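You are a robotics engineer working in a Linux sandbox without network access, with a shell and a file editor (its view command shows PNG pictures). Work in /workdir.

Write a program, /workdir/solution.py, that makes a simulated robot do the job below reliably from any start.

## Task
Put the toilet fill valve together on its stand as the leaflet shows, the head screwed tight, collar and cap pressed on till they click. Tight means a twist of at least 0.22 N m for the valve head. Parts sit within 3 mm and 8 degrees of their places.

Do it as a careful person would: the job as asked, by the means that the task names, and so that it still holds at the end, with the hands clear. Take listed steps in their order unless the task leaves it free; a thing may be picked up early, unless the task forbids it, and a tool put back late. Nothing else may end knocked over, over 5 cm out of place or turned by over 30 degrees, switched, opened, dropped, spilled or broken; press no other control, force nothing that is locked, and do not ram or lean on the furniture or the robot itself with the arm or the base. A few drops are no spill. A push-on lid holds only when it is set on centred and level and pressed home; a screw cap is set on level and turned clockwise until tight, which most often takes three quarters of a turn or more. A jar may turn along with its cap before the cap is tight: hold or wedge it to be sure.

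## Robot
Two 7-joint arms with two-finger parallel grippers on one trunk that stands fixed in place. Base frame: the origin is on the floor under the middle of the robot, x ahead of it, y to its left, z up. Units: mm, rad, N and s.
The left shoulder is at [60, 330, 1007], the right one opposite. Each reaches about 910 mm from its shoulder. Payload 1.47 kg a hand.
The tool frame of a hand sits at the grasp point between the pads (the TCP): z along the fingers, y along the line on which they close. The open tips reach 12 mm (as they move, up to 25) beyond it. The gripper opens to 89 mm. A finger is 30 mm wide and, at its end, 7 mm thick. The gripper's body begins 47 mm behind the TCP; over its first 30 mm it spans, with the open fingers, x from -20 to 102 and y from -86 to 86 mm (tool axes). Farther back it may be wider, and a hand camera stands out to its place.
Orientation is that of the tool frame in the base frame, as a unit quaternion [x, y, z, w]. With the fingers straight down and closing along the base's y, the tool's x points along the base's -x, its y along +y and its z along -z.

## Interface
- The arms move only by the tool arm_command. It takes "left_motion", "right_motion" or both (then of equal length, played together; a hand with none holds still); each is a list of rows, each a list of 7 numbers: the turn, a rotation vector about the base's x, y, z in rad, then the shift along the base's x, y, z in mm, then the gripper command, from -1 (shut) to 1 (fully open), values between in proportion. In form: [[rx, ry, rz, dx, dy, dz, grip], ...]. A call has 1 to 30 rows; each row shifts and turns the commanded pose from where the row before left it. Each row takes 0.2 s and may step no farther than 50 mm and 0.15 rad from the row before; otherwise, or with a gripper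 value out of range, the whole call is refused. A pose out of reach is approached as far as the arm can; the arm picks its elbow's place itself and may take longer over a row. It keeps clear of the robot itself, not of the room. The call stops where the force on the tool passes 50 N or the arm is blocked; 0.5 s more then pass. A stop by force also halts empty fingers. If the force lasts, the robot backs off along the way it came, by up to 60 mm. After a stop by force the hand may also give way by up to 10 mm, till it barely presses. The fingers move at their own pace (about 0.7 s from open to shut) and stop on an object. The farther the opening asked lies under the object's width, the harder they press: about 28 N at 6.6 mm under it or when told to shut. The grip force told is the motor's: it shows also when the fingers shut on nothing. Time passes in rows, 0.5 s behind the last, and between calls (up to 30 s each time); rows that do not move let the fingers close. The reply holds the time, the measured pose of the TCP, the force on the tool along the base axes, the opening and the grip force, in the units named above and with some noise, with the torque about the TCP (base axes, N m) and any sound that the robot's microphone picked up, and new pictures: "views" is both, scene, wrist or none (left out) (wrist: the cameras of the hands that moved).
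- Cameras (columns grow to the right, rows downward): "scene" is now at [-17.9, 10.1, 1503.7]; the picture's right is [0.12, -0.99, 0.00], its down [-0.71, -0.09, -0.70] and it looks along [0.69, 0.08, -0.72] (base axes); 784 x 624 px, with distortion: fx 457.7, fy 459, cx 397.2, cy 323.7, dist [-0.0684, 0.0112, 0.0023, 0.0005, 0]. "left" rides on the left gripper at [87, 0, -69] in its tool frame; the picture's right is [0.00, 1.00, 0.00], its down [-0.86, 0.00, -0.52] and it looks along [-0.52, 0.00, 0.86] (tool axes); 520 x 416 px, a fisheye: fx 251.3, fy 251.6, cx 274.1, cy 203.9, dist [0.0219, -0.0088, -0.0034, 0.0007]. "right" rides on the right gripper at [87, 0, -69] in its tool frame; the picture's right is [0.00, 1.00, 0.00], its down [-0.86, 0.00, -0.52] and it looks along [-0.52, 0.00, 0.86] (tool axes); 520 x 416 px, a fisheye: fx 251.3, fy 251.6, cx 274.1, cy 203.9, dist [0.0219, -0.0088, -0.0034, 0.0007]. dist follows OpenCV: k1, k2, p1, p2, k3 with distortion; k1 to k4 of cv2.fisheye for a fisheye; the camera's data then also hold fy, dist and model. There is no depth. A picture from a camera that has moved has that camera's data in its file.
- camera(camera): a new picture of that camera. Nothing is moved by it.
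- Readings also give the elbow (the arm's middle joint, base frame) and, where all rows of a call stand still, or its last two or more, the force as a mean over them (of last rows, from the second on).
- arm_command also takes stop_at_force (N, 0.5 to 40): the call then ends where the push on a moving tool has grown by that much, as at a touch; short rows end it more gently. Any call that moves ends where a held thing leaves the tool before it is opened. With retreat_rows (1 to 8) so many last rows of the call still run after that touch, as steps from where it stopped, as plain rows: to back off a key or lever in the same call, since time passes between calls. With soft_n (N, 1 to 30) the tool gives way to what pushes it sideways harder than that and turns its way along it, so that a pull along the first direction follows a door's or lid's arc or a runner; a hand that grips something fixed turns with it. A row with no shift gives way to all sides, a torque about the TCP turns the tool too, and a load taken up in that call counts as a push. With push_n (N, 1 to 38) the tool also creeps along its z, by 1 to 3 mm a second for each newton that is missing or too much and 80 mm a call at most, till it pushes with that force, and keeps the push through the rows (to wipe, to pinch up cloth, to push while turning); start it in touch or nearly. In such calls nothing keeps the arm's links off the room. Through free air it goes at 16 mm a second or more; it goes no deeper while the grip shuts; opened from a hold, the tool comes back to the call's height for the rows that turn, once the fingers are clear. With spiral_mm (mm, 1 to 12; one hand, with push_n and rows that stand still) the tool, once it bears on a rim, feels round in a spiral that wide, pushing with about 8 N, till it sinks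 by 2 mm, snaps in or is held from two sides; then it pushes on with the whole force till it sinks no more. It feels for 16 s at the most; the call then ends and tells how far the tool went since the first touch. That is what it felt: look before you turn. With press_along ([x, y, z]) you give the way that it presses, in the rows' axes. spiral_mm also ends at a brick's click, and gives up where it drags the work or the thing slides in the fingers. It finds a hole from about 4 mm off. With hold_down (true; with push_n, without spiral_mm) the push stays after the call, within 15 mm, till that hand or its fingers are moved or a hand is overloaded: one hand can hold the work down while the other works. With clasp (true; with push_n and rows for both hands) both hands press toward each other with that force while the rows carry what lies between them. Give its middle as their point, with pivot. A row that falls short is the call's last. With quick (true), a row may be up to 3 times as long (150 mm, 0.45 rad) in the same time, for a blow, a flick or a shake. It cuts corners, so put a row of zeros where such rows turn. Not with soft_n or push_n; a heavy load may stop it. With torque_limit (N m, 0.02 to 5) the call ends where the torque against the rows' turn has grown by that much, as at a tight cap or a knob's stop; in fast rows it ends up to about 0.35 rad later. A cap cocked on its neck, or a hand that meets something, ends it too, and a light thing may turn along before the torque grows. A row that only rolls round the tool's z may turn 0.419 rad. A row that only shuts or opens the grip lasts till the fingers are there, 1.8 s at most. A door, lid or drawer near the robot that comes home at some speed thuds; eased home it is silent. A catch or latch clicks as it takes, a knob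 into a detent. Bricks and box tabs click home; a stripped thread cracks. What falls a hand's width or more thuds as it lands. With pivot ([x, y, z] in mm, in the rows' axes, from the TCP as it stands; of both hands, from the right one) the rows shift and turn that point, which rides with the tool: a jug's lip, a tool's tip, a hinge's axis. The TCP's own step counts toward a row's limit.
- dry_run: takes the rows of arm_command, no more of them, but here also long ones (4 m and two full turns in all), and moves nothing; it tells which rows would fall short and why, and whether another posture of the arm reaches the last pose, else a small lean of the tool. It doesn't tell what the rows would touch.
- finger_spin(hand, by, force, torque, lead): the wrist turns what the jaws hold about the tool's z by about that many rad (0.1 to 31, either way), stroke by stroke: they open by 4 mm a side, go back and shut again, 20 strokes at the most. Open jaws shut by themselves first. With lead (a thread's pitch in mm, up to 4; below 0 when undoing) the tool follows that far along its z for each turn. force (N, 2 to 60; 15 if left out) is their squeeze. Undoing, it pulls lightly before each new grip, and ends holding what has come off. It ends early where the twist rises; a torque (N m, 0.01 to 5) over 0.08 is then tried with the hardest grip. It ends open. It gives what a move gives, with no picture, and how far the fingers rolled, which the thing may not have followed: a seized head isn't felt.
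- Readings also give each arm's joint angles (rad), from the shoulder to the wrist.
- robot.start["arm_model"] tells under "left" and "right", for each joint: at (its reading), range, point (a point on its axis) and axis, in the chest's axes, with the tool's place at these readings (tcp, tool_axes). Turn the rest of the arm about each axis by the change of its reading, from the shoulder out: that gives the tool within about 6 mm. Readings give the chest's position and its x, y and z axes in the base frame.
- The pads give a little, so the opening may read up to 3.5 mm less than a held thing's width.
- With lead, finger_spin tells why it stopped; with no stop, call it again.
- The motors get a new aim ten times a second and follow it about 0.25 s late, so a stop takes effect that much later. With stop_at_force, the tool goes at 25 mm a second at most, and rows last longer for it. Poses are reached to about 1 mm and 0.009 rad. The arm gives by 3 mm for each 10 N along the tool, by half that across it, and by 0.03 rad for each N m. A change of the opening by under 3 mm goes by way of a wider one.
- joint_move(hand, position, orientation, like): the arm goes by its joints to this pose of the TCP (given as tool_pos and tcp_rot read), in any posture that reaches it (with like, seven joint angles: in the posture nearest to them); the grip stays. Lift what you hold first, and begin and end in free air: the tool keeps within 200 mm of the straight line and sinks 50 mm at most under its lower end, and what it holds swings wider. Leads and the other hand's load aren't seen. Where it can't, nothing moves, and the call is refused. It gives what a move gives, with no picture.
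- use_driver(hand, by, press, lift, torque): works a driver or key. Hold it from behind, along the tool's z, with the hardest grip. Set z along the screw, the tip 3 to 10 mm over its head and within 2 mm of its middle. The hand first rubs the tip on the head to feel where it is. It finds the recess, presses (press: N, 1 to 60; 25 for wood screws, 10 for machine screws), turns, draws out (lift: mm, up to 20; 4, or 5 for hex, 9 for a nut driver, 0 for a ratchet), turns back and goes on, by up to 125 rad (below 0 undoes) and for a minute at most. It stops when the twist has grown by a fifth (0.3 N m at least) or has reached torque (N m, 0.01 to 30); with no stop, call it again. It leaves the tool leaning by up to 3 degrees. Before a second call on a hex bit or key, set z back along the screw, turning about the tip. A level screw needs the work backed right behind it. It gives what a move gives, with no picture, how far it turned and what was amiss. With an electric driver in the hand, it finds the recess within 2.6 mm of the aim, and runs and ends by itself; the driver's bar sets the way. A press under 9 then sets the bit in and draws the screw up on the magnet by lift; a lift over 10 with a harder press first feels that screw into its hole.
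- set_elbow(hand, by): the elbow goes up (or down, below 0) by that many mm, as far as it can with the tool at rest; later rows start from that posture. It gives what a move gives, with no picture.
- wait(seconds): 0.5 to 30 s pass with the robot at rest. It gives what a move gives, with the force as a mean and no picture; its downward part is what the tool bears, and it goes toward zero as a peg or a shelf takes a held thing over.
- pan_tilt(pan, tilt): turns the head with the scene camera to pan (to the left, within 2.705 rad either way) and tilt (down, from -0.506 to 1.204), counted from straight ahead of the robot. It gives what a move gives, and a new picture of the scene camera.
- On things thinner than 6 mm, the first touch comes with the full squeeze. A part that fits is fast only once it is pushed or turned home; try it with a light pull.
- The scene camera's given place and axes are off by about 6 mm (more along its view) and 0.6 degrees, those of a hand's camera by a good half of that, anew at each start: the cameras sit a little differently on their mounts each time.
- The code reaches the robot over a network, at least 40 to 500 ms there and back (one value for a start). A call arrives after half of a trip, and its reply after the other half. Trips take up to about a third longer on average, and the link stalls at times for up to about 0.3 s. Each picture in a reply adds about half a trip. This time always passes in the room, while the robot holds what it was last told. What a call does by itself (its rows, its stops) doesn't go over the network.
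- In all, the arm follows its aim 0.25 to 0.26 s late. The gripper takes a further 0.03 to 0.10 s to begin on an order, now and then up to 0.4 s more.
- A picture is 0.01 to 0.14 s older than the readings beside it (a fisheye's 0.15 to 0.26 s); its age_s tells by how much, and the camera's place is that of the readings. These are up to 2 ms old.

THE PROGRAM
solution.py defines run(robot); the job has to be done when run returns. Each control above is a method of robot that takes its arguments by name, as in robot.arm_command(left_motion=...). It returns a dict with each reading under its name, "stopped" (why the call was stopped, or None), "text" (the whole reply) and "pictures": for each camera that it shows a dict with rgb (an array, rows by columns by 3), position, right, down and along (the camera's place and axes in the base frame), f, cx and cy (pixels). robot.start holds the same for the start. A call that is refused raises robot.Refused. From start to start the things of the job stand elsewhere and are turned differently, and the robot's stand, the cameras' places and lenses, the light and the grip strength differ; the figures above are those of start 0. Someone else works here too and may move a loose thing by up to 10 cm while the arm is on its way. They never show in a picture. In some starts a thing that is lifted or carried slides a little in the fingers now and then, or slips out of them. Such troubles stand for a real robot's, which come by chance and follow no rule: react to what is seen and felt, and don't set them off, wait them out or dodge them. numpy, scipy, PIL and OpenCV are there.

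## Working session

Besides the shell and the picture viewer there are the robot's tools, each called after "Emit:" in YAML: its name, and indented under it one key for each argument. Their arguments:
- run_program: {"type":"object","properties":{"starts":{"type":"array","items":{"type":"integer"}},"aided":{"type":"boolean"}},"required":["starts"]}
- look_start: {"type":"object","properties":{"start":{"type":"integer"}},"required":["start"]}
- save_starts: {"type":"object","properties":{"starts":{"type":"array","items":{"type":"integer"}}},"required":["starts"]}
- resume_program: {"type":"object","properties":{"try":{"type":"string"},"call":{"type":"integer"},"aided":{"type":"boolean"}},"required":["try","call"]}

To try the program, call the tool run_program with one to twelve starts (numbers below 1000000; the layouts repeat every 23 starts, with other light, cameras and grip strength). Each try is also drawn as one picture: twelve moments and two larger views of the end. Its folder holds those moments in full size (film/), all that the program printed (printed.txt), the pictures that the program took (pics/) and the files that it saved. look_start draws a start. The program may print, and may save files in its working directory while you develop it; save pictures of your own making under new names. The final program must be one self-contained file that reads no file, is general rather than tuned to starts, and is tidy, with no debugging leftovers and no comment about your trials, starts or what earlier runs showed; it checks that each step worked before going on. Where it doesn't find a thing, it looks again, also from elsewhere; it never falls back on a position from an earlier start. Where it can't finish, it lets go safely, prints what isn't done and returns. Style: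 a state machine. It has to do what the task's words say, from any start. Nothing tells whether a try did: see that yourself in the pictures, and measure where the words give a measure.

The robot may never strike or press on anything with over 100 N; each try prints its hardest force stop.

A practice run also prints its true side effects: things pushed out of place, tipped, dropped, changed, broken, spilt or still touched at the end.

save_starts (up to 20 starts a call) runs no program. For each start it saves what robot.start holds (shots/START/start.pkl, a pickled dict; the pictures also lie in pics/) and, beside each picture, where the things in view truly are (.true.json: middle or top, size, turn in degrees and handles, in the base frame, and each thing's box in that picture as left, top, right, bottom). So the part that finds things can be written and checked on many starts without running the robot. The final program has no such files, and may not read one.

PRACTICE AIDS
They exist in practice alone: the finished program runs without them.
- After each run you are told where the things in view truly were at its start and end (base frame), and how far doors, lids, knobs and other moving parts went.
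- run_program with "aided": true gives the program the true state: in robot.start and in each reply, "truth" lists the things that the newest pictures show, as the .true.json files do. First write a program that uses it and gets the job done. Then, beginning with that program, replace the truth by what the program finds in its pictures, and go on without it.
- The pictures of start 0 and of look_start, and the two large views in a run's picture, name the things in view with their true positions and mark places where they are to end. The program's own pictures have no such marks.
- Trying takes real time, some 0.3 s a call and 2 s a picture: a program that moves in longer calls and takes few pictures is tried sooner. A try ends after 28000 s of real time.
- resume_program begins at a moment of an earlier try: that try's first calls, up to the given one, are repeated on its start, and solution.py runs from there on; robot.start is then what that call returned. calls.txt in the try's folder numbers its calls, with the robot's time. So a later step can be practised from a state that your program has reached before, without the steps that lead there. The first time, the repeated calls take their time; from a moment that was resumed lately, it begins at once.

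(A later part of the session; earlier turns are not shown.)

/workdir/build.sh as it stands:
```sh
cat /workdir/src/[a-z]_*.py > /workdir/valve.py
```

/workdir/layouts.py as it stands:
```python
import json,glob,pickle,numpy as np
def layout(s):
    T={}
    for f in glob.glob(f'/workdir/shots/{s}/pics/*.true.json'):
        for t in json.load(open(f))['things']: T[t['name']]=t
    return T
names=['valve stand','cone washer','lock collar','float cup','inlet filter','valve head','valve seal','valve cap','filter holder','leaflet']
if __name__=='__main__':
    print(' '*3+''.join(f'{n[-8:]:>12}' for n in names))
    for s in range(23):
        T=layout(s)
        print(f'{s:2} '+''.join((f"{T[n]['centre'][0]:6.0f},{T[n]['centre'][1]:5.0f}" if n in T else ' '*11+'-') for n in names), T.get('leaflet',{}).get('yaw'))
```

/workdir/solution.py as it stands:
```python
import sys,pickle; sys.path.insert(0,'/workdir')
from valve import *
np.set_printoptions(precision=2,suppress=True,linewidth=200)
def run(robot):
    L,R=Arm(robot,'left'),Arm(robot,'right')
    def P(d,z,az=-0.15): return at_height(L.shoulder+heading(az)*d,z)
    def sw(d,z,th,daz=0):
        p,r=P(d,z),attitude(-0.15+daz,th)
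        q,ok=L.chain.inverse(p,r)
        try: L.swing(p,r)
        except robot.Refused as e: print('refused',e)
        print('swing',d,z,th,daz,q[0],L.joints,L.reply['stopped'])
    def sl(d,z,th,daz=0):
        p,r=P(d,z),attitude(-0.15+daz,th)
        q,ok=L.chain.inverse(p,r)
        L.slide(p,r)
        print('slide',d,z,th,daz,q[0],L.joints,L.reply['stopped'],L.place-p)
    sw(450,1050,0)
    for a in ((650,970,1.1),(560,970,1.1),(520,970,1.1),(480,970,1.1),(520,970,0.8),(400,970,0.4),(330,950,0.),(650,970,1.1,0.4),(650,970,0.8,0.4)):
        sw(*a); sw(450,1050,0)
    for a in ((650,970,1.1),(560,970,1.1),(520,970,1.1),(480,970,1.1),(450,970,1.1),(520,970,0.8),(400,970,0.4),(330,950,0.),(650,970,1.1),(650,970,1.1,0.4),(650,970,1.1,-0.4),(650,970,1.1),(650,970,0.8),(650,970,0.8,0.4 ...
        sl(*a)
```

```bash
cd /workdir; python layouts.py; sh build.sh; python plantest.py
```

```text
       ve stand    e washer    k collar    loat cup    t filter    lve head    lve seal    alve cap    r holder     leaflet
 0    697,   56   589,   47   668,  313   624,  206   687, -225   703, -171   676, -101   830,   -9   595,  -65           - None
 1    724, -128   600,   75   599,  214   709,  205   596,   12   767, -282   652, -313   570, -273   595, -165           - None
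 2    702,  113   706,  323   618,  297   582,   18   559,   99   616, -201   701,  -86   856,  -80   595,  -65           - None
 3    708,  -30   650,  237   601,  -47   656,  120   726,  113   602, -204   574, -297   755, -189   595, -115           - None
 4    698,   82   524,   44   817,    9   576,  141   655,  196   702, -199   710, -128   593, -252   595,  -65           - None
 5    662,  -14   633,  304   560,  -14   658,  145   754,  -69   697, -271   698, -122   637, -189   595, -115           - None
 6    699,  -78   834,  -61   570,  252   685,  187   565,   86   552, -244   588,  -78   737, -359   595, -165           - None
 7    704,   74   597,   47   549,  117   638,  212   669, -170   719, -280   552,  222   876,  -90   595,  -65           - None
 8    699,   62   700,  191   698,  272   736, -115   627,  164   638, -208   594,   26   840, -160   595,  -65           - None
 9    713,   64   603,   94   573,  234   654,  186   546, -171   730,  -58   719, -169   632, -186   595,  -65           - None
10    576, -226   691,  359   579,   47   645,  164   715,  -75   684,   62   538,  -25   815, -102   595,  -65           - None
11    671,  -56   656,  290   612,  192   679,   80   635, -194   556,   -7   771, -107   734, -349   608, -213           - None
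12    670, -154   821, -185   712,   -8   692,   86   689, -425   605,   -5   566, -123   796, -387   595, -265           - None
13    704,  -84   677,  274   604,   59   688,  164   571, -103   658, -247   566,  -16   736, -237   595, -165           - None
14    561, -445   615, -344   695, -216   613, -167   693, -304   370, -562   410, -661   258, -596   410, -431           - None
15    654,   73   701,  333   579,  315   657,  204   690,  -30   665, -131   746,  -49   699, -236   595,  -65           - None
16    701,  -31   817,  -87   671,  186   601,   95   561,  -94   682, -185   685,  107   783, -329   595, -165           - None
17    697,  -15   603,   92   607,  203   730,  127   543,   -1   665, -139   595,   18   815, -257   595, -165           - None
18    706,  126   609,  238   689,  249   734,  -75   660, -116   610, -207   663,    7   584,  112   595,  -65           - None
19    570, -443   649, -324   678, -146   743, -241   292, -554   436, -535   527, -303   443, -665   410, -431           - None
20    682,  -16   617,  143   644,  298   734,  132   584, -320   790, -266   560,   74   680, -191   595, -165           - None
21    698,  -89   717,   97   584,  107   678,  262   746, -213   668, -226   648, -324   688,   18   595, -165           - None
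22    699,   53   639,  164   730,  158   822,  -87   731,  -77   582, -158   610, -247   702, -209   595,  -65           - None
 0  | l 1.1 +0.0 +0.0   0 | l 1.1 +0.0 +0.0   0 | l 1.1 +0.0 +0.0   0 | r 1.1 +0.0 +0.0   2 | r 1.1 +0.0 +0.0   0 | l0.85 +0.0 +0.0   0 | r 1.1 +0.0 +0.0   0 2
 1  | l 1.1 +0.0 +0.0   0 | l 1.1 +0.0 +0.0   0 | l 1.1 +0.0 +0.0   0 | l 1.1 +0.0 +0.0   0 | r0.85 +0.0 +0.0   0 | r0.85 +0.0 +0.0   0 | r 1.1 +0.0 +0.0   0 2
 2  | l 1.1 +0.0 +0.0   3 | l 1.1 +0.0 +0.0   0 | l 1.1 +0.0 +0.0   0 | l 1.1 +0.0 +0.0   0 | l 1.1 +0.0 +0.0   0 | r 1.1 +0.0 +0.0   0 | r0.85 +0.0 +0.0   1 2
 3  | l 1.1 +0.0 +0.0   0 | l 1.1 -0.4 +0.0   2 | l 1.1 +0.0 +0.0   0 | l 1.1 +0.0 +0.0   0 | r 1.1 +0.0 +0.0   0 | r 1.1 +0.0 +0.0   0 | r 1.1 +0.0 +0.0   0 2
 4  | r 1.1 +0.0 +0.0   0 | r 1.1 +0.0 +0.0   1 | l 1.1 +0.0 +0.0   0 | l 1.1 +0.0 +0.0   0 | r0.85 +0.0 +0.0   0 | r 1.1 +0.0 +0.0   0 | r 1.1 +0.0 +0.0   0 2
 5  | l 1.1 +0.0 +0.0   0 | l 1.1 +0.0 +0.0   0 | l 1.1 +0.0 +0.0   0 | r 1.1 +0.4 +0.0   2 | r0.85 +0.0 +0.0   0 | r0.85 +0.0 +0.0   0 | l0.85 +0.0 +0.0   0 2
 6  | RELAY 1 2 l0.85 147 | l 1.1 +0.0 +0.0   0 | l 1.1 +0.0 +0.0   0 | l 1.1 +0.0 +0.0   0 | r 1.1 +0.0 +0.0   0 | l 1.1 +0.0 +0.0   0 | r 1.1 +0.0 +0.0   0 3
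 7  | r 1.1 +0.0 +0.0   0 | l 1.1 +0.0 +0.0   0 | l 1.1 +0.0 +0.0   0 | l 1.1 +0.0 +0.0   0 | r 1.1 +0.0 +0.0   0 | l 1.1 +0.0 +0.0   0 | r 1.1 +0.0 +0.0   1 2
 8  | l 1.1 +0.5 +0.0   5 | l 1.1 +0.0 +0.0   0 | l 1.1 +0.0 +0.0   0 | l 1.1 +0.0 +0.0   0 | l 1.1 +0.0 +0.0   0 | l 1.1 +0.0 +0.0   0 | r 1.1 +0.0 +0.0   0 2
 9  | l 1.1 +0.0 +0.0   0 | l 1.1 +0.0 +0.0   0 | l 1.1 +0.0 +0.0   0 | r 1.1 +0.0 +0.0   0 | r0.85 +0.0 +0.0   0 | r0.85 +0.0 +0.0   0 | l 1.1 +0.0 +0.0   0 2
10  | l 1.1 +0.0 -0.4   3 | r 1.1 +0.0 +0.0   2 | r 1.1 +0.0 +0.0   0 | r 1.1 -0.1 +0.0   1 | r 1.1 +0.0 +0.0   0 | r 1.1 +0.0 +0.0   0 | l 1.1 +0.0 -0.4   4 2
11  | l 1.1 +0.0 -0.4   2 | l 1.1 +0.0 +0.0   0 | l 1.1 +0.0 +0.0   0 | r 1.1 +0.0 +0.0   3 | l 1.1 +0.0 +0.0   0 | r 0.6 +0.5 +0.0   2 | r 1.1 +0.0 +0.0   0 2
12  | RELAY 1 2 r0.6 25 | RELAY 5 2 r0.85 22 | l 1.1 +0.0 +0.0   0 | r 1.1 +0.0 +0.0   0 | l 1.1 +0.0 +0.0   0 | l 1.1 +0.0 +0.0   0 | r 1.1 +0.0 +0.0   0 2
13  | l 1.1 +0.0 +0.0   0 | l 1.1 +0.0 +0.0   0 | l 1.1 +0.0 +0.0   0 | l 1.1 +0.0 +0.0   0 | r 1.1 +0.0 +0.0   0 | l 1.1 +0.0 +0.0   0 | r 1.1 +0.0 +0.0   0 2
14  | r 1.1 -0.4 +0.0   2 | RELAY 3 1 r0.3 134 | r 1.1 +0.0 +0.0   0 | r 1.1 +0.0 +0.0   0 | r0.85 +0.0 +0.0   0 | r 1.1 +0.0 +0.0   0 | r 0.6 +0.0 +0.0   1 2
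15  | l 1.1 +0.5 +0.0   4 | l 1.1 +0.0 +0.0   0 | l 1.1 +0.0 +0.0   0 | r 1.1 +0.0 +0.0   0 | r 1.1 +0.0 +0.0   0 | r0.85 +0.0 +0.0   0 | r 1.1 +0.0 +0.0   0 2
16  | RELAY 2 2 r0.6 188 | l 1.1 +0.0 +0.0   1 | l 1.1 +0.0 +0.0   0 | l 1.1 +0.0 +0.0   0 | l0.85 +0.0 +0.0   0 | l 1.1 +0.0 +0.0   0 | r 1.1 +0.0 +0.0   0 4
17  | l 1.1 +0.0 +0.0   0 | l 1.1 +0.0 +0.0   0 | l 1.1 +0.0 +0.0   0 | l 1.1 +0.0 +0.0   0 | r0.85 +0.0 +0.0   0 | l 1.1 +0.0 +0.0   0 | r 1.1 +0.0 +0.0   0 2
18  | l 1.1 +0.0 -0.1   1 | l 1.1 +0.0 +0.0   0 | r 1.1 +0.0 +0.0   0 | l 1.1 +0.0 +0.0   0 | l 1.1 +0.0 +0.0   0 | l0.85 +0.0 +0.0   0 | l 1.1 +0.0 +0.0   0 2
19  | r 1.1 +0.1 +0.0   3 | r 1.1 +0.0 +0.0   0 | r 1.1 +0.0 +0.0   0 | r 0.3 +0.0 +0.0   2 | r 1.1 +0.0 +0.0   0 | r 1.1 +0.0 +0.0   0 | r 1.1 +0.0 +0.0   0 2
20  | l 1.1 +0.0 +0.0   0 | l 1.1 +0.0 +0.0   0 | l 1.1 +0.0 +0.0   0 | r 1.1 +0.0 +0.0   0 | r 1.1 +0.0 +0.0   0 | l 1.1 +0.0 +0.0   0 | l0.85 +0.0 +0.0   0 2
21  | l 1.1 -0.1 +0.0   1 | l 1.1 +0.0 +0.0   0 | l 1.1 +0.0 +0.0   0 | r0.85 +0.0 +0.0   0 | l0.85 +0.0 +0.0   0 | r 1.1 +0.0 +0.0   0 | l 1.1 +0.0 +0.0   0 2
22  | l 1.1 +0.0 +0.0   0 | l 1.1 +0.0 +0.0   1 | r 1.1 +0.0 +0.0   2 | r 1.1 +0.0 +0.0   0 | r 1.1 +0.0 +0.0   0 | r 1.1 +0.0 +0.0   0 | r 1.1 +0.0 +0.0   0 2
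```

```bash
cd /workdir; cut -c1-260 runs/010_*/printed.txt | head -60; echo; cut -c1-200 runs/011_*/printed.txt | sed 's/ q=\[[^]]*\]//' | head -50
```

```text
t=246.6 left p=[701.4, 116.0, 919.4] q=[0.834, 0.552, -0.001, 0.001] F=[-0.9, 0.0, -0.1] T=[-0.03, 0.04, -0.01] w=59.5 gf=0.0 j=[0.367, 0.815, -0.086, 0.991, 0.066, 1.337, 1.463] stop=None {}
t=248.2 left p=[700.5, 115.7, 919.1] q=[0.834, 0.552, -0.002, 0.0] F=[-3.2, 0.3, 1.5] T=[-0.04, -0.06, 0.03] w=46.4 gf=28.1 j=[0.368, 0.813, -0.086, 0.997, 0.066, 1.337, 1.463] stop=None {}
t=249.8 left p=[701.3, 115.7, 918.7] q=[0.944, 0.33, 0.004, 0.0] F=[-7.6, 3.7, 14.8] T=[0.26, 0.17, 0.04] w=46.4 gf=27.6 j=[0.328, 0.81, -0.007, 1.002, -0.002, 1.325, 0.997] stop=None {}
t=251.3 left p=[701.2, 116.0, 918.6] q=[0.996, 0.088, 0.005, 0.0] F=[-8.1, 3.3, 14.2] T=[0.15, 0.08, 0.01] w=46.4 gf=28.0 j=[0.281, 0.805, 0.077, 1.014, -0.061, 1.316, 0.525] stop=None {}
t=252.9 left p=[702.4, 116.7, 918.3] q=[0.987, -0.163, 0.008, 0.0] F=[-5.0, 4.4, 15.5] T=[-0.16, 0.04, 0.01] w=46.4 gf=27.3 j=[0.232, 0.805, 0.161, 1.023, -0.12, 1.307, 0.049] stop=None {}
t=254.4 left p=[702.6, 116.9, 918.1] q=[0.917, -0.399, 0.009, 0.002] F=[-4.2, 4.4, 14.9] T=[-0.12, 0.19, 0.03] w=46.4 gf=27.8 j=[0.183, 0.812, 0.244, 1.023, -0.178, 1.311, -0.422] stop=None {}
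t=255.9 left p=[702.9, 117.0, 917.8] q=[0.79, -0.614, 0.005, -0.001] F=[-2.3, 3.1, 13.3] T=[-0.08, 0.17, 0.01] w=46.4 gf=28.0 j=[0.145, 0.827, 0.325, 1.009, -0.243, 1.328, -0.895] stop=None {}
t=257.4 left p=[703.2, 117.0, 917.6] q=[-0.612, 0.791, -0.005, 0.004] F=[-3.4, 4.1, 15.2] T=[0.0, 0.12, 0.04] w=46.4 gf=28.1 j=[0.106, 0.841, 0.403, 1.004, -0.307, 1.337, -1.37] stop=None {}
[('valve stand', [703.0, 116.0, 822.0], -52.0, 0), ('valve head', [703.0, 116.0, 909.0], -105.0, 0)]
t=259.3 left p=[703.2, 117.1, 917.6] q=[-0.612, 0.791, -0.004, 0.005] F=[0.1, -0.1, 1.1] T=[0.0, 0.02, 0.01] w=60.1 gf=0.2 j=[0.106, 0.838, 0.401, 1.007, -0.307, 1.335, -1.37] stop=None {}
t=262.0 left p=[701.0, 115.7, 905.2] q=[0.832, 0.555, 0.0, -0.002] F=[0.3, -0.2, -0.6] T=[-0.05, 0.02, -0.02] w=60.1 gf=0.1 j=[0.386, 0.82, -0.115, 1.023, 0.086, 1.306, 1.461] stop=None {}
t=263.8 left p=[702.3, 115.4, 906.3] q=[0.833, 0.553, 0.0, -0.001] F=[3.7, -0.2, -0.5] T=[0.03, 0.1, -0.01] w=45.6 gf=27.7 j=[0.386, 0.826, -0.113, 1.011, 0.084, 1.311, 1.459] stop=None {}
t=265.4 left p=[701.9, 115.8, 906.0] q=[0.943, 0.331, 0.005, -0.001] F=[-6.1, 2.5, 15.3] T=[0.19, 0.21, 0.07] w=45.9 gf=27.7 j=[0.342, 0.813, -0.031, 1.033, 0.017, 1.29, 0.99] stop=None {}
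t=266.9 left p=[701.6, 116.2, 905.7] q=[0.996, 0.09, 0.007, 0.0] F=[-9.5, 4.2, 15.3] T=[0.19, -0.12, 0.01] w=45.3 gf=27.8 j=[0.293, 0.803, 0.052, 1.052, -0.045, 1.274, 0.524] stop=None {}
t=268.7 left p=[702.2, 116.5, 905.8] q=[0.987, -0.162, 0.007, 0.0] F=[-7.2, 4.7, 14.0] T=[-0.11, -0.17, -0.01] w=45.9 gf=27.8 j=[0.243, 0.808, 0.14, 1.049, -0.108, 1.278, 0.045] stop=None {}
t=270.2 left p=[703.5, 117.6, 905.3] q=[0.918, -0.397, 0.011, 0.002] F=[-3.6, 3.7, 13.9] T=[-0.22, 0.05, 0.1] w=45.6 gf=27.6 j=[0.19, 0.812, 0.225, 1.058, -0.166, 1.271, -0.424] stop=None {}
t=271.4 left p=[703.9, 116.9, 904.8] q=[0.884, -0.468, 0.01, 0.0] F=[-3.0, -0.8, 0.7] T=[0.15, -0.12, -0.08] w=45.6 gf=26.9 j=[0.178, 0.817, 0.25, 1.051, -0.187, 1.276, -0.569] stop=stopped in row 3 (left hand): the torque grew by the amount asked; the command
   >> stopped in row 3 (left hand): the torque grew by the amount asked; the commanded pose is now the measured one
[('valve stand', [705.0, 116.0, 822.0], -54.0, 0), ('valve head', [705.0, 116.0, 909.0], 134.0, 0)]

t=272.8 left p=[704.2, 116.9, 904.9] F=[-2.2, -1.9, -0.3] T=[0.03, -0.12, -0.09] w=45.6 gf=27.6 j=[0.18, 0.817, 0.25, 1.051, -0.187, 1.274, -0.567] stop=None {}
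t=273.7 left p=[704.2, 116.9, 904.9] F=[0.6, -3.4, 1.9] T=[0.1, 0.02, -0.07] w=45.6 gf=27.3 j=[0.18, 0.817, 0.25, 1.052, -0.187, 1.274, -0.567] stop=None {}
t=274.6 left p=[704.2, 116.9, 904.9] F=[-1.5, -2.8, 1.2] T=[0.25, -0.06, -0.03] w=45.6 gf=27.5 j=[0.18, 0.817, 0.25, 1.052, -0.187, 1.274, -0.567] stop=None {}
t=275.6 left p=[704.2, 116.9, 904.9] F=[-2.9, -3.6, 2.0] T=[0.08, -0.06, 0.01] w=45.6 gf=28.0 j=[0.178, 0.817, 0.25, 1.052, -0.187, 1.274, -0.567] stop=None {}
t=276.5 left p=[704.2, 116.9, 904.9] F=[-3.0, -3.0, 4.8] T=[0.14, -0.07, 0.0] w=45.6 gf=27.5 j=[0.178, 0.817, 0.25, 1.052, -0.187, 1.272, -0.567] stop=None {}
t=277.4 left p=[704.6, 117.8, 904.9] F=[-2.0, -1.6, 2.5] T=[0.12, 0.04, 0.19] w=45.6 gf=27.6 j=[0.175, 0.815, 0.253, 1.058, -0.188, 1.269, -0.59] stop=None {}
t=278.3 left p=[705.0, 118.4, 905.0] F=[-2.1, -0.4, 4.8] T=[-0.03, -0.02, 0.22] w=45.6 gf=27.7 j=[0.169, 0.813, 0.258, 1.061, -0.19, 1.264, -0.618] stop=None {}
t=279.2 left p=[705.8, 119.2, 904.6] F=[-0.9, -0.6, 5.6] T=[0.05, 0.1, 0.29] w=45.6 gf=27.2 j=[0.168, 0.82, 0.262, 1.047, -0.195, 1.276, -0.646] stop=None {}
t=280.1 left p=[705.9, 119.3, 904.6] F=[-0.9, -0.2, 5.2] T=[0.0, 0.09, 0.36] w=45.1 gf=27.9 j=[0.164, 0.819, 0.265, 1.052, -0.197, 1.271, -0.668] stop=None {}
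[('valve stand', [706.0, 118.0, 822.0], -59.0, 0), ('valve head', [706.0, 118.0, 909.0], 129.0, 0)]
t=281.3 left p=[705.4, 119.2, 904.6] F=[1.7, -0.8, 4.3] T=[-0.04, 0.16, 0.26] w=45.1 gf=27.7 j=[0.159, 0.817, 0.274, 1.056, -0.201, 1.269, -0.705] stop=None {}
t=282.2 left p=[705.8, 119.6, 904.6] F=[-0.9, 0.4, 4.8] T=[0.05, -0.15, 0.29] w=45.1 gf=27.9 j=[0.157, 0.822, 0.278, 1.049, -0.202, 1.274, -0.731] stop=None {}
t=283.1 left p=[705.3, 119.1, 904.5] F=[1.2, -0.1, 5.4] T=[-0.17, 0.14, 0.34] w=45.1 gf=27.9 j=[0.154, 0.819, 0.283, 1.056, -0.208, 1.271, -0.761] stop=None {}
t=284.1 left p=[705.5, 119.4, 904.5] F=[3.2, -0.9, 3.1] T=[-0.11, 0.18, 0.22] w=45.1 gf=27.8 j=[0.15, 0.82, 0.288, 1.054, -0.211, 1.272, -0.791] stop=None {}
[('valve stand', [706.0, 118.0, 822.0], -65.0, 0), ('valve head', [706.0, 118.0, 909.0], 122.0, 0)]
t=285.3 left p=[705.7, 119.2, 904.5] F=[-0.5, 1.2, 6.1] T=[-0.05, 0.21, 0.28] w=45.1 gf=27.4 j=[0.147, 0.822, 0.293, 1.052, -0.213, 1.272, -0.817] stop=None {}
t=286.2 left p=[705.3, 119.0, 904.5] F=[0.3, -1.0, 5.4] T=[0.03, 0.05, 0.34] w=45.1 gf=27.4 j=[0.147, 0.822, 0.298, 1.051, -0.218, 1.276, -0.843] stop=None {}
t=287.1 left p=[705.7, 119.0, 904.4] F=[-0.8, -0.7, 7.1] T=[0.06, -0.06, 0.22] w=45.1 gf=27.8 j=[0.141, 0.822, 0.305, 1.054, -0.222, 1.271, -0.878] stop=None {}
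t=288.1 left p=[706.3, 119.4, 904.4] F=[-1.7, 0.5, 5.4] T=[-0.09, -0.1, 0.29] w=45.1 gf=27.3 j=[0.143, 0.831, 0.307, 1.04, -0.227, 1.281, -0.902] stop=None {}
[('valve stand', [706.0, 118.0, 822.0], -70.0, 0), ('valve head', [706.0, 118.0, 909.0], 116.0, 0)]
t=289.3 left p=[706.7, 119.5, 904.7] F=[-0.6, 1.2, 6.8] T=[0.12, 0.02, 0.24] w=45.1 gf=27.5 j=[0.141, 0.833, 0.311, 1.035, -0.23, 1.285, -0.929] stop=None {}
t=290.2 left p=[706.2, 118.8, 904.5] F=[0.4, -0.5, 4.2] T=[0.06, -0.1, 0.25] w=45.1 gf=27.7 j=[0.134, 0.831, 0.319, 1.04, -0.232, 1.281, -0.963] stop=None {}
t=291.1 left p=[705.8, 118.3, 904.5] F=[2.9, 0.1, 4.2] T=[-0.12, 0.38, 0.26] w=45.1 gf=27.5 j=[0.136, 0.831, 0.323, 1.042, -0.237, 1.283, -0.988] stop=None {}
t=292.0 left p=[705.7, 117.6, 904.7] F=[2.0, -0.3, 6.0] T=[-0.01, 0.15, 0.22] w=45.1 gf=27.4 j=[0.133, 0.831, 0.328, 1.044, -0.239, 1.281, -1.016] stop=None {}
[('valve stand', [706.0, 116.0, 822.0], -77.0, 0), ('valve head', [706.0, 116.0, 909.0], 109.0, 0)]
t=293.3 left p=[705.7, 117.6, 904.7] F=[1.7, -0.6, 5.8] T=[0.07, -0.04, 0.3] w=45.1 gf=27.1 j=[0.131, 0.831, 0.33, 1.044, -0.239, 1.281, -1.018] stop=None {}
t=294.3 left p=[705.7, 117.6, 904.7] F=[-1.5, 0.0, 9.2] T=[0.1, -0.03, 0.25] w=45.1 gf=27.5 j=[0.131, 0.833, 0.33, 1.042, -0.239, 1.283, -1.019] stop=None {}
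t=295.2 left p=[705.7, 117.6, 904.7] F=[-2.5, -0.6, 8.6] T=[0.07, -0.03, 0.18] w=45.1 gf=27.4 j=[0.131, 0.833, 0.33, 1.042, -0.239, 1.281, -1.021] stop=None {}
t=296.1 left p=[705.4, 117.6, 904.7] F=[1.2, -0.5, 8.2] T=[-0.14, 0.05, 0.45] w=45.1 gf=26.8 j=[0.129, 0.831, 0.333, 1.044, -0.244, 1.283, -1.047] stop=None {}
t=297.0 left p=[705.4, 118.1, 904.6] F=[-2.7, -0.7, 8.3] T=[0.07, 0.0, 0.33] w=45.1 gf=27.2 j=[0.124, 0.833, 0.34, 1.044, -0.246, 1.283, -1.073] stop=None {}
t=297.9 left p=[705.4, 118.6, 904.4] F=[-0.8, -0.9, 8.0] T=[0.09, 0.16, 0.29] w=45.1 gf=27.9 j=[0.122, 0.833, 0.344, 1.044, -0.251, 1.283, -1.101] stop=None {}
t=298.8 left p=[705.8, 119.0, 904.3] F=[-1.1, -0.5, 7.4] T=[-0.15, 0.09, 0.43] w=45.1 gf=27.1 j=[0.119, 0.836, 0.349, 1.04, -0.255, 1.285, -1.133] stop=None {}
[('valve stand', [706.0, 118.0, 822.0], -82.0, 0), ('valve head', [706.0, 118.0, 909.0], 103.0, 0)]
t=300.0 left p=[706.2, 119.2, 904.3] F=[-1.4, 0.9, 8.4] T=[0.03, -0.04, 0.35] w=45.6 gf=27.5 j=[0.117, 0.84, 0.353, 1.033, -0.257, 1.29, -1.159] stop=None {}
t=300.9 left p=[706.3, 119.1, 904.3] F=[0.8, 0.3, 9.8] T=[-0.11, 0.17, 0.4] w=45.6 gf=27.8 j=[0.115, 0.84, 0.356, 1.035, -0.262, 1.288, -1.185] stop=None {}
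t=301.8 left p=[706.2, 118.8, 904.2] F=[0.5, 0.0, 8.1] T=[0.0, -0.02, 0.35] w=45.6 gf=27.9 j=[0.112, 0.843, 0.363, 1.031, -0.262, 1.292, -1.22] stop=None {}
t=302.7 left p=[706.7, 118.7, 904.1] F=[-1.0, 0.2, 9.5] T=[0.09, 0.01, 0.44] w=45.6 gf=27.8 j=[0.112, 0.85, 0.368, 1.021, -0.269, 1.299, -1.248] stop=None {}
[('valve stand', [706.0, 117.0, 822.0], -88.0, 0), ('valve head', [706.0, 117.0, 909.0], 96.0, 0)]
t=304.0 left p=[706.1, 118.4, 904.2] F=[0.9, -1.6, 9.6] T=[0.07, 0.15, 0.3] w=45.6 gf=28.0 j=[0.106, 0.843, 0.374, 1.035, -0.271, 1.29, -1.276] stop=None {}
t=304.9 left p=[705.8, 118.3, 904.2] F=[0.5, -0.2, 10.3] T=[0.07, 0.13, 0.48] w=45.6 gf=27.9 j=[0.106, 0.845, 0.377, 1.033, -0.276, 1.292, -1.3] stop=None {}
t=305.8 left p=[705.9, 118.4, 904.0] F=[-0.7, 0.0, 10.9] T=[0.0, 0.08, 0.41] w=45.6 gf=27.8 j=[0.103, 0.852, 0.384, 1.021, -0.276, 1.3, -1.333] stop=None {}
t=306.7 left p=[706.1, 118.5, 904.0] F=[1.3, -0.3, 9.6] T=[-0.09, 0.07, 0.39] w=45.6 gf=27.7 j=[0.103, 0.852, 0.386, 1.023, -0.283, 1.3, -1.356] stop=None {}
[('valve stand', [706.0, 117.0, 822.0], -93.0, 0), ('valve head', [706.0, 117.0, 909.0], 90.0, 0)]
```

```bash
cd /workdir; cut -c1-330 runs/006_*/printed.txt | sed 's/ q=\[[^]]*\]//; s/ j=\[[^]]*\]//' | head -70; cat runs/006_*/solution.py; cat runs/015_start0/solution.py
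```

```text
jmove like [ 0.08 -0.33  0.    2.37 -0.03  0.8   0.09]
t=3.7 left p=[499.8, 300.2, 1000.5] F=[0.6, 0.2, -0.2] T=[0.0, -0.01, -0.01] w=88.8 gf=0.0 stop=None {}
jmove like [ 0.01  0.6   0.    2.31  0.   -1.03 -0.  ]
t=6.7 left p=[680.2, 322.6, 900.0] F=[-0.4, -0.3, 0.0] T=[0.03, -0.01, 0.0] w=88.8 gf=0.1 stop=None {}
{'name': 'cone washer', 'centre': [706.0, 323.0, 747.0], 'size': [44.0, 44.0, 14.0], 'yaw': -12.0, 'tilt': 0, 'foot_top_z': [740.0, 754.0]}
t=7.9 left p=[695.7, 321.9, 912.9] F=[-0.4, 0.2, 0.4] T=[-0.02, 0.03, 0.02] w=64.3 gf=0.0 stop=None {}
t=9.2 left p=[695.3, 324.8, 814.7] F=[-0.2, -0.2, 0.9] T=[0.0, -0.01, 0.01] w=64.3 gf=0.0 stop=None {}
{'name': 'cone washer', 'centre': [706.0, 323.0, 747.0], 'size': [44.0, 44.0, 14.0], 'yaw': -12.0, 'tilt': 0, 'foot_top_z': [740.0, 754.0]}
t=10.4 left p=[696.8, 322.0, 779.3] F=[0.2, 0.0, 0.0] T=[0.0, -0.04, 0.02] w=64.3 gf=0.0 stop=None {}
t=12.3 left p=[696.3, 322.3, 767.3] F=[0.2, 0.3, -0.4] T=[-0.03, -0.02, -0.04] w=64.3 gf=0.0 stop=stopped in row 6 (left hand): the force on the tool changed by as much as was asked; the commanded pose now lies on the row's line, as far along a
   >> stopped in row 6 (left hand): the force on the tool changed by as much as was asked; the commanded pose now lies on the row's line, as far along as the tool got
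t=13.3 left p=[696.3, 322.0, 766.4] F=[1.4, -2.0, 5.7] T=[0.04, 0.51, 0.15] w=64.3 gf=0.0 stop=None {}
t=15.2 left p=[696.1, 324.2, 766.3] F=[3.1, -0.5, 6.3] T=[0.19, -0.86, 0.02] w=42.8 gf=27.7 stop=None {}
t=16.4 left p=[695.3, 322.1, 808.1] F=[-0.1, -0.1, 1.2] T=[-0.01, 0.01, 0.03] w=42.8 gf=27.7 stop=None {}
t=18.2 left p=[697.1, 324.9, 961.9] F=[0.1, 0.2, -0.4] T=[-0.02, -0.04, 0.01] w=42.8 gf=27.3 stop=None {}
{'name': 'valve stand', 'centre': [702.0, 113.0, 822.0], 'size': [116.0, 116.0, 165.0], 'yaw': -1.0, 'tilt': 0, 'foot_top_z': [740.0, 905.0]}
t=20.4 left p=[692.8, 114.6, 958.7] F=[0.3, -0.1, -0.7] T=[0.0, -0.02, -0.01] w=42.8 gf=27.7 stop=None {}
{'name': 'valve stand', 'centre': [702.0, 113.0, 822.0], 'size': [116.0, 116.0, 165.0], 'yaw': -1.0, 'tilt': 0, 'foot_top_z': [740.0, 905.0]}
{'name': 'cone washer', 'centre': [702.0, 112.0, 940.0], 'size': [44.0, 44.0, 14.0], 'yaw': -31.0, 'tilt': 1, 'foot_top_z': [932.0, 947.0]}
t=21.8 left p=[692.7, 116.3, 932.1] F=[-0.1, 0.3, 0.7] T=[0.01, 0.01, 0.0] w=42.8 gf=27.4 stop=None {}
t=22.8 left p=[692.5, 116.4, 933.9] F=[-1.0, 0.0, 0.0] T=[0.02, 0.01, 0.0] w=42.8 gf=27.6 stop=None {}
t=25.2 left p=[691.5, 116.0, 902.1] F=[1.0, -0.8, 0.2] T=[-0.01, -0.03, -0.02] w=42.8 gf=27.0 stop=None {}
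t=31.1 left p=[691.8, 117.2, 786.2] F=[-0.3, 0.2, 0.7] T=[-0.02, -0.05, -0.01] w=42.8 gf=27.7 stop=stopped in row 22 (left hand): the force on the tool changed by as much as was asked; the commanded pose now lies on the row's line, as far along a
   >> stopped in row 22 (left hand): the force on the tool changed by as much as was asked; the commanded pose now lies on the row's line, as far along as the tool got
[{'name': 'cone washer', 'centre': [701.0, 114.0, 767.0], 'size': [44.0, 44.0, 14.0], 'yaw': -31.0, 'tilt': 1, 'foot_top_z': [760.0, 774.0]}]
t=32.4 left p=[691.6, 117.4, 785.8] F=[0.5, -0.6, -0.3] T=[-0.01, 0.01, -0.01] w=63.7 gf=0.1 stop=None {}
t=33.6 left p=[635.8, 137.2, 806.1] F=[0.5, -0.5, 0.4] T=[0.02, 0.01, 0.01] w=63.7 gf=0.1 stop=None {}
t=35.2 left p=[634.2, 137.5, 953.1] F=[-0.2, 0.6, -0.5] T=[0.02, -0.02, -0.04] w=63.7 gf=0.0 stop=None {}
{'name': 'lock collar', 'centre': [622.0, 295.0, 748.0], 'size': [40.0, 40.0, 16.0], 'yaw': -138.0, 'tilt': 0, 'foot_top_z': [740.0, 756.0]}
t=37.2 left p=[611.3, 293.5, 915.0] F=[-0.3, -0.5, -0.2] T=[0.05, 0.0, 0.01] w=58.4 gf=0.0 stop=None {}
t=38.5 left p=[612.4, 297.1, 814.7] F=[0.0, -0.7, 0.0] T=[-0.02, -0.03, 0.0] w=58.4 gf=0.0 stop=None {}
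{'name': 'lock collar', 'centre': [622.0, 295.0, 748.0], 'size': [40.0, 40.0, 16.0], 'yaw': -138.0, 'tilt': 0, 'foot_top_z': [740.0, 756.0]}
t=39.7 left p=[613.6, 295.0, 779.8] F=[-1.2, -0.9, 0.0] T=[-0.02, -0.01, 0.01] w=58.4 gf=0.1 stop=None {}
t=41.5 left p=[613.5, 295.5, 767.3] F=[0.0, -0.3, 0.9] T=[0.02, -0.03, 0.01] w=58.4 gf=0.0 stop=stopped in row 6 (left hand): the force on the tool changed by as much as was asked; the commanded pose now lies on the row's line, as far along as t
   >> stopped in row 6 (left hand): the force on the tool changed by as much as was asked; the commanded pose now lies on the row's line, as far along as the tool got
t=42.4 left p=[611.5, 294.4, 763.0] F=[0.1, -1.0, 0.7] T=[-0.02, 0.0, 0.0] w=58.4 gf=0.1 stop=None {}
t=44.3 left p=[611.4, 294.5, 763.0] F=[0.4, 0.3, 0.0] T=[-0.02, 0.01, 0.0] w=38.2 gf=27.5 stop=None {}
t=45.6 left p=[611.4, 296.6, 812.9] F=[0.4, 0.5, -0.3] T=[-0.01, 0.0, 0.0] w=38.2 gf=27.8 stop=None {}
t=47.3 left p=[614.0, 293.7, 965.4] F=[-0.3, -0.2, 0.4] T=[-0.01, 0.01, -0.01] w=38.2 gf=28.0 stop=None {}
{'name': 'valve stand', 'centre': [701.0, 113.0, 822.0], 'size': [116.0, 116.0, 165.0], 'yaw': -1.0, 'tilt': 0, 'foot_top_z': [740.0, 905.0]}
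t=50.1 left p=[690.9, 118.4, 957.9] F=[-0.4, -0.9, 0.6] T=[0.0, -0.01, 0.01] w=38.2 gf=27.7 stop=None {}
{'name': 'valve stand', 'centre': [701.0, 113.0, 822.0], 'size': [116.0, 116.0, 165.0], 'yaw': -1.0, 'tilt': 0, 'foot_top_z': [740.0, 905.0]}
{'name': 'lock collar', 'centre': [701.0, 115.0, 943.0], 'size': [40.0, 40.0, 16.0], 'yaw': -153.0, 'tilt': 0, 'foot_top_z': [934.0, 951.0]}
t=52.4 left p=[690.4, 116.2, 932.9] F=[0.0, 0.1, -1.2] T=[-0.02, 0.01, 0.0] w=38.2 gf=28.3 stop=None {}
t=53.3 left p=[691.6, 115.2, 932.7] F=[0.3, 0.2, -0.1] T=[0.01, -0.04, 0.01] w=38.2 gf=27.7 stop=None {}
t=55.7 left p=[692.0, 117.1, 902.9] F=[-0.2, -1.5, 0.1] T=[-0.02, 0.0, 0.01] w=38.2 gf=28.7 stop=None {}
t=61.3 left p=[691.1, 116.4, 797.6] F=[-1.0, -0.9, 0.8] T=[-0.02, -0.03, 0.01] w=38.2 gf=27.9 stop=stopped in row 20 (left hand): the force on the tool changed by as much as was asked; the commanded pose now lies on the row's line, as far alon
   >> heard: snap
   >> stopped in row 20 (left hand): the force on the tool changed by as much as was asked; the commanded pose now lies on the row's line, as far along as the tool got
[{'name': 'lock collar', 'centre': [701.0, 113.0, 783.0], 'size': [40.0, 40.0, 16.0], 'yaw': -154.0, 'tilt': 0, 'foot_top_z': [775.0, 791.0]}]
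import sys; sys.path.insert(0,'/workdir')
from lib import *
def run(robot):
    A=Arm(robot,'left'); K=Kin(robot.start,'left')
    th=1.26
    p=np.array([706,323,747.])
    R=orient(radial('left',p),th,True)
    jmove(A,[500,300,1000],orient(0,0.3,True),K)
    jmove(A,[680,323,900],R,K)
    for name,w in (('cone washer',44),('lock collar',39)):
        p=truth(A,name,'scene') if name!='cone washer' else truth(A,name)
        if p is None: p=np.array([618,297,748.])
        az=radial('left',p); R=orient(az,th,True); u=np.array([np.cos(az),np.sin(az),0])
        h=1.5+tip(w)*np.cos(th)+15*np.sin(th)
        off=10
        A.g=gcmd(w+20)
        A.go(np.r_[p[:2],740+h+150]-u*off,R)
        A.go(np.r_[p[:2],740+h+50]-u*off,R)
        p=truth(A,name)
        g=np.r_[p[:2],740+h]-u*off
        A.go(g+[0,0,15],R)
        A.go(g-[0,0,6],R,step=3,stop_at_force=4); extra(A.last)
        A.go(g,R,views='wrist')
        A.grip(-1,views='wrist')
        A.go(g+[0,0,50],R,views='wrist')
        A.go(g+[0,0,200],R)
        s=truth(A,'valve stand')
        if s is None: s=truth(A,'valve stand','scene')
        az=radial('left',s); R=orient(az,th,True); u=np.array([np.cos(az),np.sin(az),0])
        A.go(np.r_[s[:2],905+h+30]-u*off,R)
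        s=truth(A,'valve stand')
        c=truth(A,name)
        t=np.r_[s[:2],905+h]-u*off
        A.go(t+[0,0,5],R)
        A.go(t+[0,0,5],R,views='wrist')
        A.go(t-[0,0,25],R,step=4,stop_at_force=5,views='wrist'); extra(A.last)
        if A.last['stopped']: return
        A.go(t-[0,0,160],R,step=6,stop_at_force=8,views='wrist'); extra(A.last)
        print([t for t in A.last['truth'] if t['name']==name])
        if name=='lock collar': return
        A.grip(gcmd(w+20),views='wrist')
        A.go(A.p-u*60+[0,0,20],R,views='wrist')
        A.go(A.p+[0,0,150],R)
import sys,pickle; sys.path.insert(0,'/workdir')
from valve import *
def run(robot):
    L,R=Arm(robot,'left'),Arm(robot,'right')
    out=[]
    def snap(A,tag):
        A.play([np.zeros(6)])
        r=robot.camera(camera=A.side); r['tag']=tag; out.append(dict(r))
        print(tag,A.side,A.place,A.aim.round(1),A.joints)
    L.swing(np.array([380,330,1050.]),attitude(0,0.3))
    R.swing(np.array([380,-330,1050.]),attitude(0,0.3))
    L.play([np.zeros(6)]); out.append(dict(robot.camera(camera='scene'),tag='parked'))
    # hand seen from the side
    R.swing(np.array([640,-60,1020.]),attitude(0.4,1.1))
    L.swing(np.array([440,150,1010.]),attitude(-1.15,1.35))
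    for w in (89,45,12):
        R.open_to(w); snap(L,f'hand{w}')
    out.append(dict(robot.camera(camera='scene'),tag='handscene'))
    R.open_to(65)
    R.slide(R.aim,R.aim_rot@turn([0,0,np.pi/2])); snap(L,'handroll')
    out.append(dict(robot.camera(camera='scene'),tag='handscene'))
    R.open_to(89); snap(L,'handroll')
    R.open_to(12); snap(L,'handroll')
    R.open_to(89)
    L.swing(np.array([380,330,1050.]),attitude(0,0.3))
    R.swing(np.array([380,-330,1050.]),attitude(0,0.3))
    T={t['name']:np.array(t['centre']) for t in robot.start['truth']}
    for A,names in ((R,['valve stand','cone washer','inlet filter','valve seal','valve head','valve cap']),(L,['valve stand','float cup','lock collar'])):
        for n in names:
            p=T[n]; az=bearing(A.shoulder,p); top=2*p[2]-740
            views=[(0,0.9,0,50),(0,1.1,45,35),(0.3,1.15,70,30)]
            if n=='valve stand': views=[(0,0.9,0,40),(0,1.1,50,30),(0.45,1.2,80,30),(-0.45,1.2,80,30),(0,0.4,120,60),(0.8,0.4,100,60),(-0.8,0.4,100,60),(0,1.4,130,0)]
            first=True
            for daz,th,back,up in views:
                g=at_height(p,max(top+up,815))-heading(az+daz)*back
                if n!='valve stand' and daz and n in('cone washer','valve cap'): continue
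                if first or n=='valve stand':
                    A.swing(at_height(g,1000),attitude(az+daz,th)); first=False
                A.slide(g,attitude(az+daz,th),stop_at_force=5); snap(A,n)
                if n=='valve stand': A.slide(at_height(g,1000))
            A.slide(at_height(A.aim,980),attitude(az,1.0))
        A.swing(np.array([380,A.shoulder[1],1050.]),attitude(0,0.3))
    pickle.dump(out,open('data.pkl','wb'))
```

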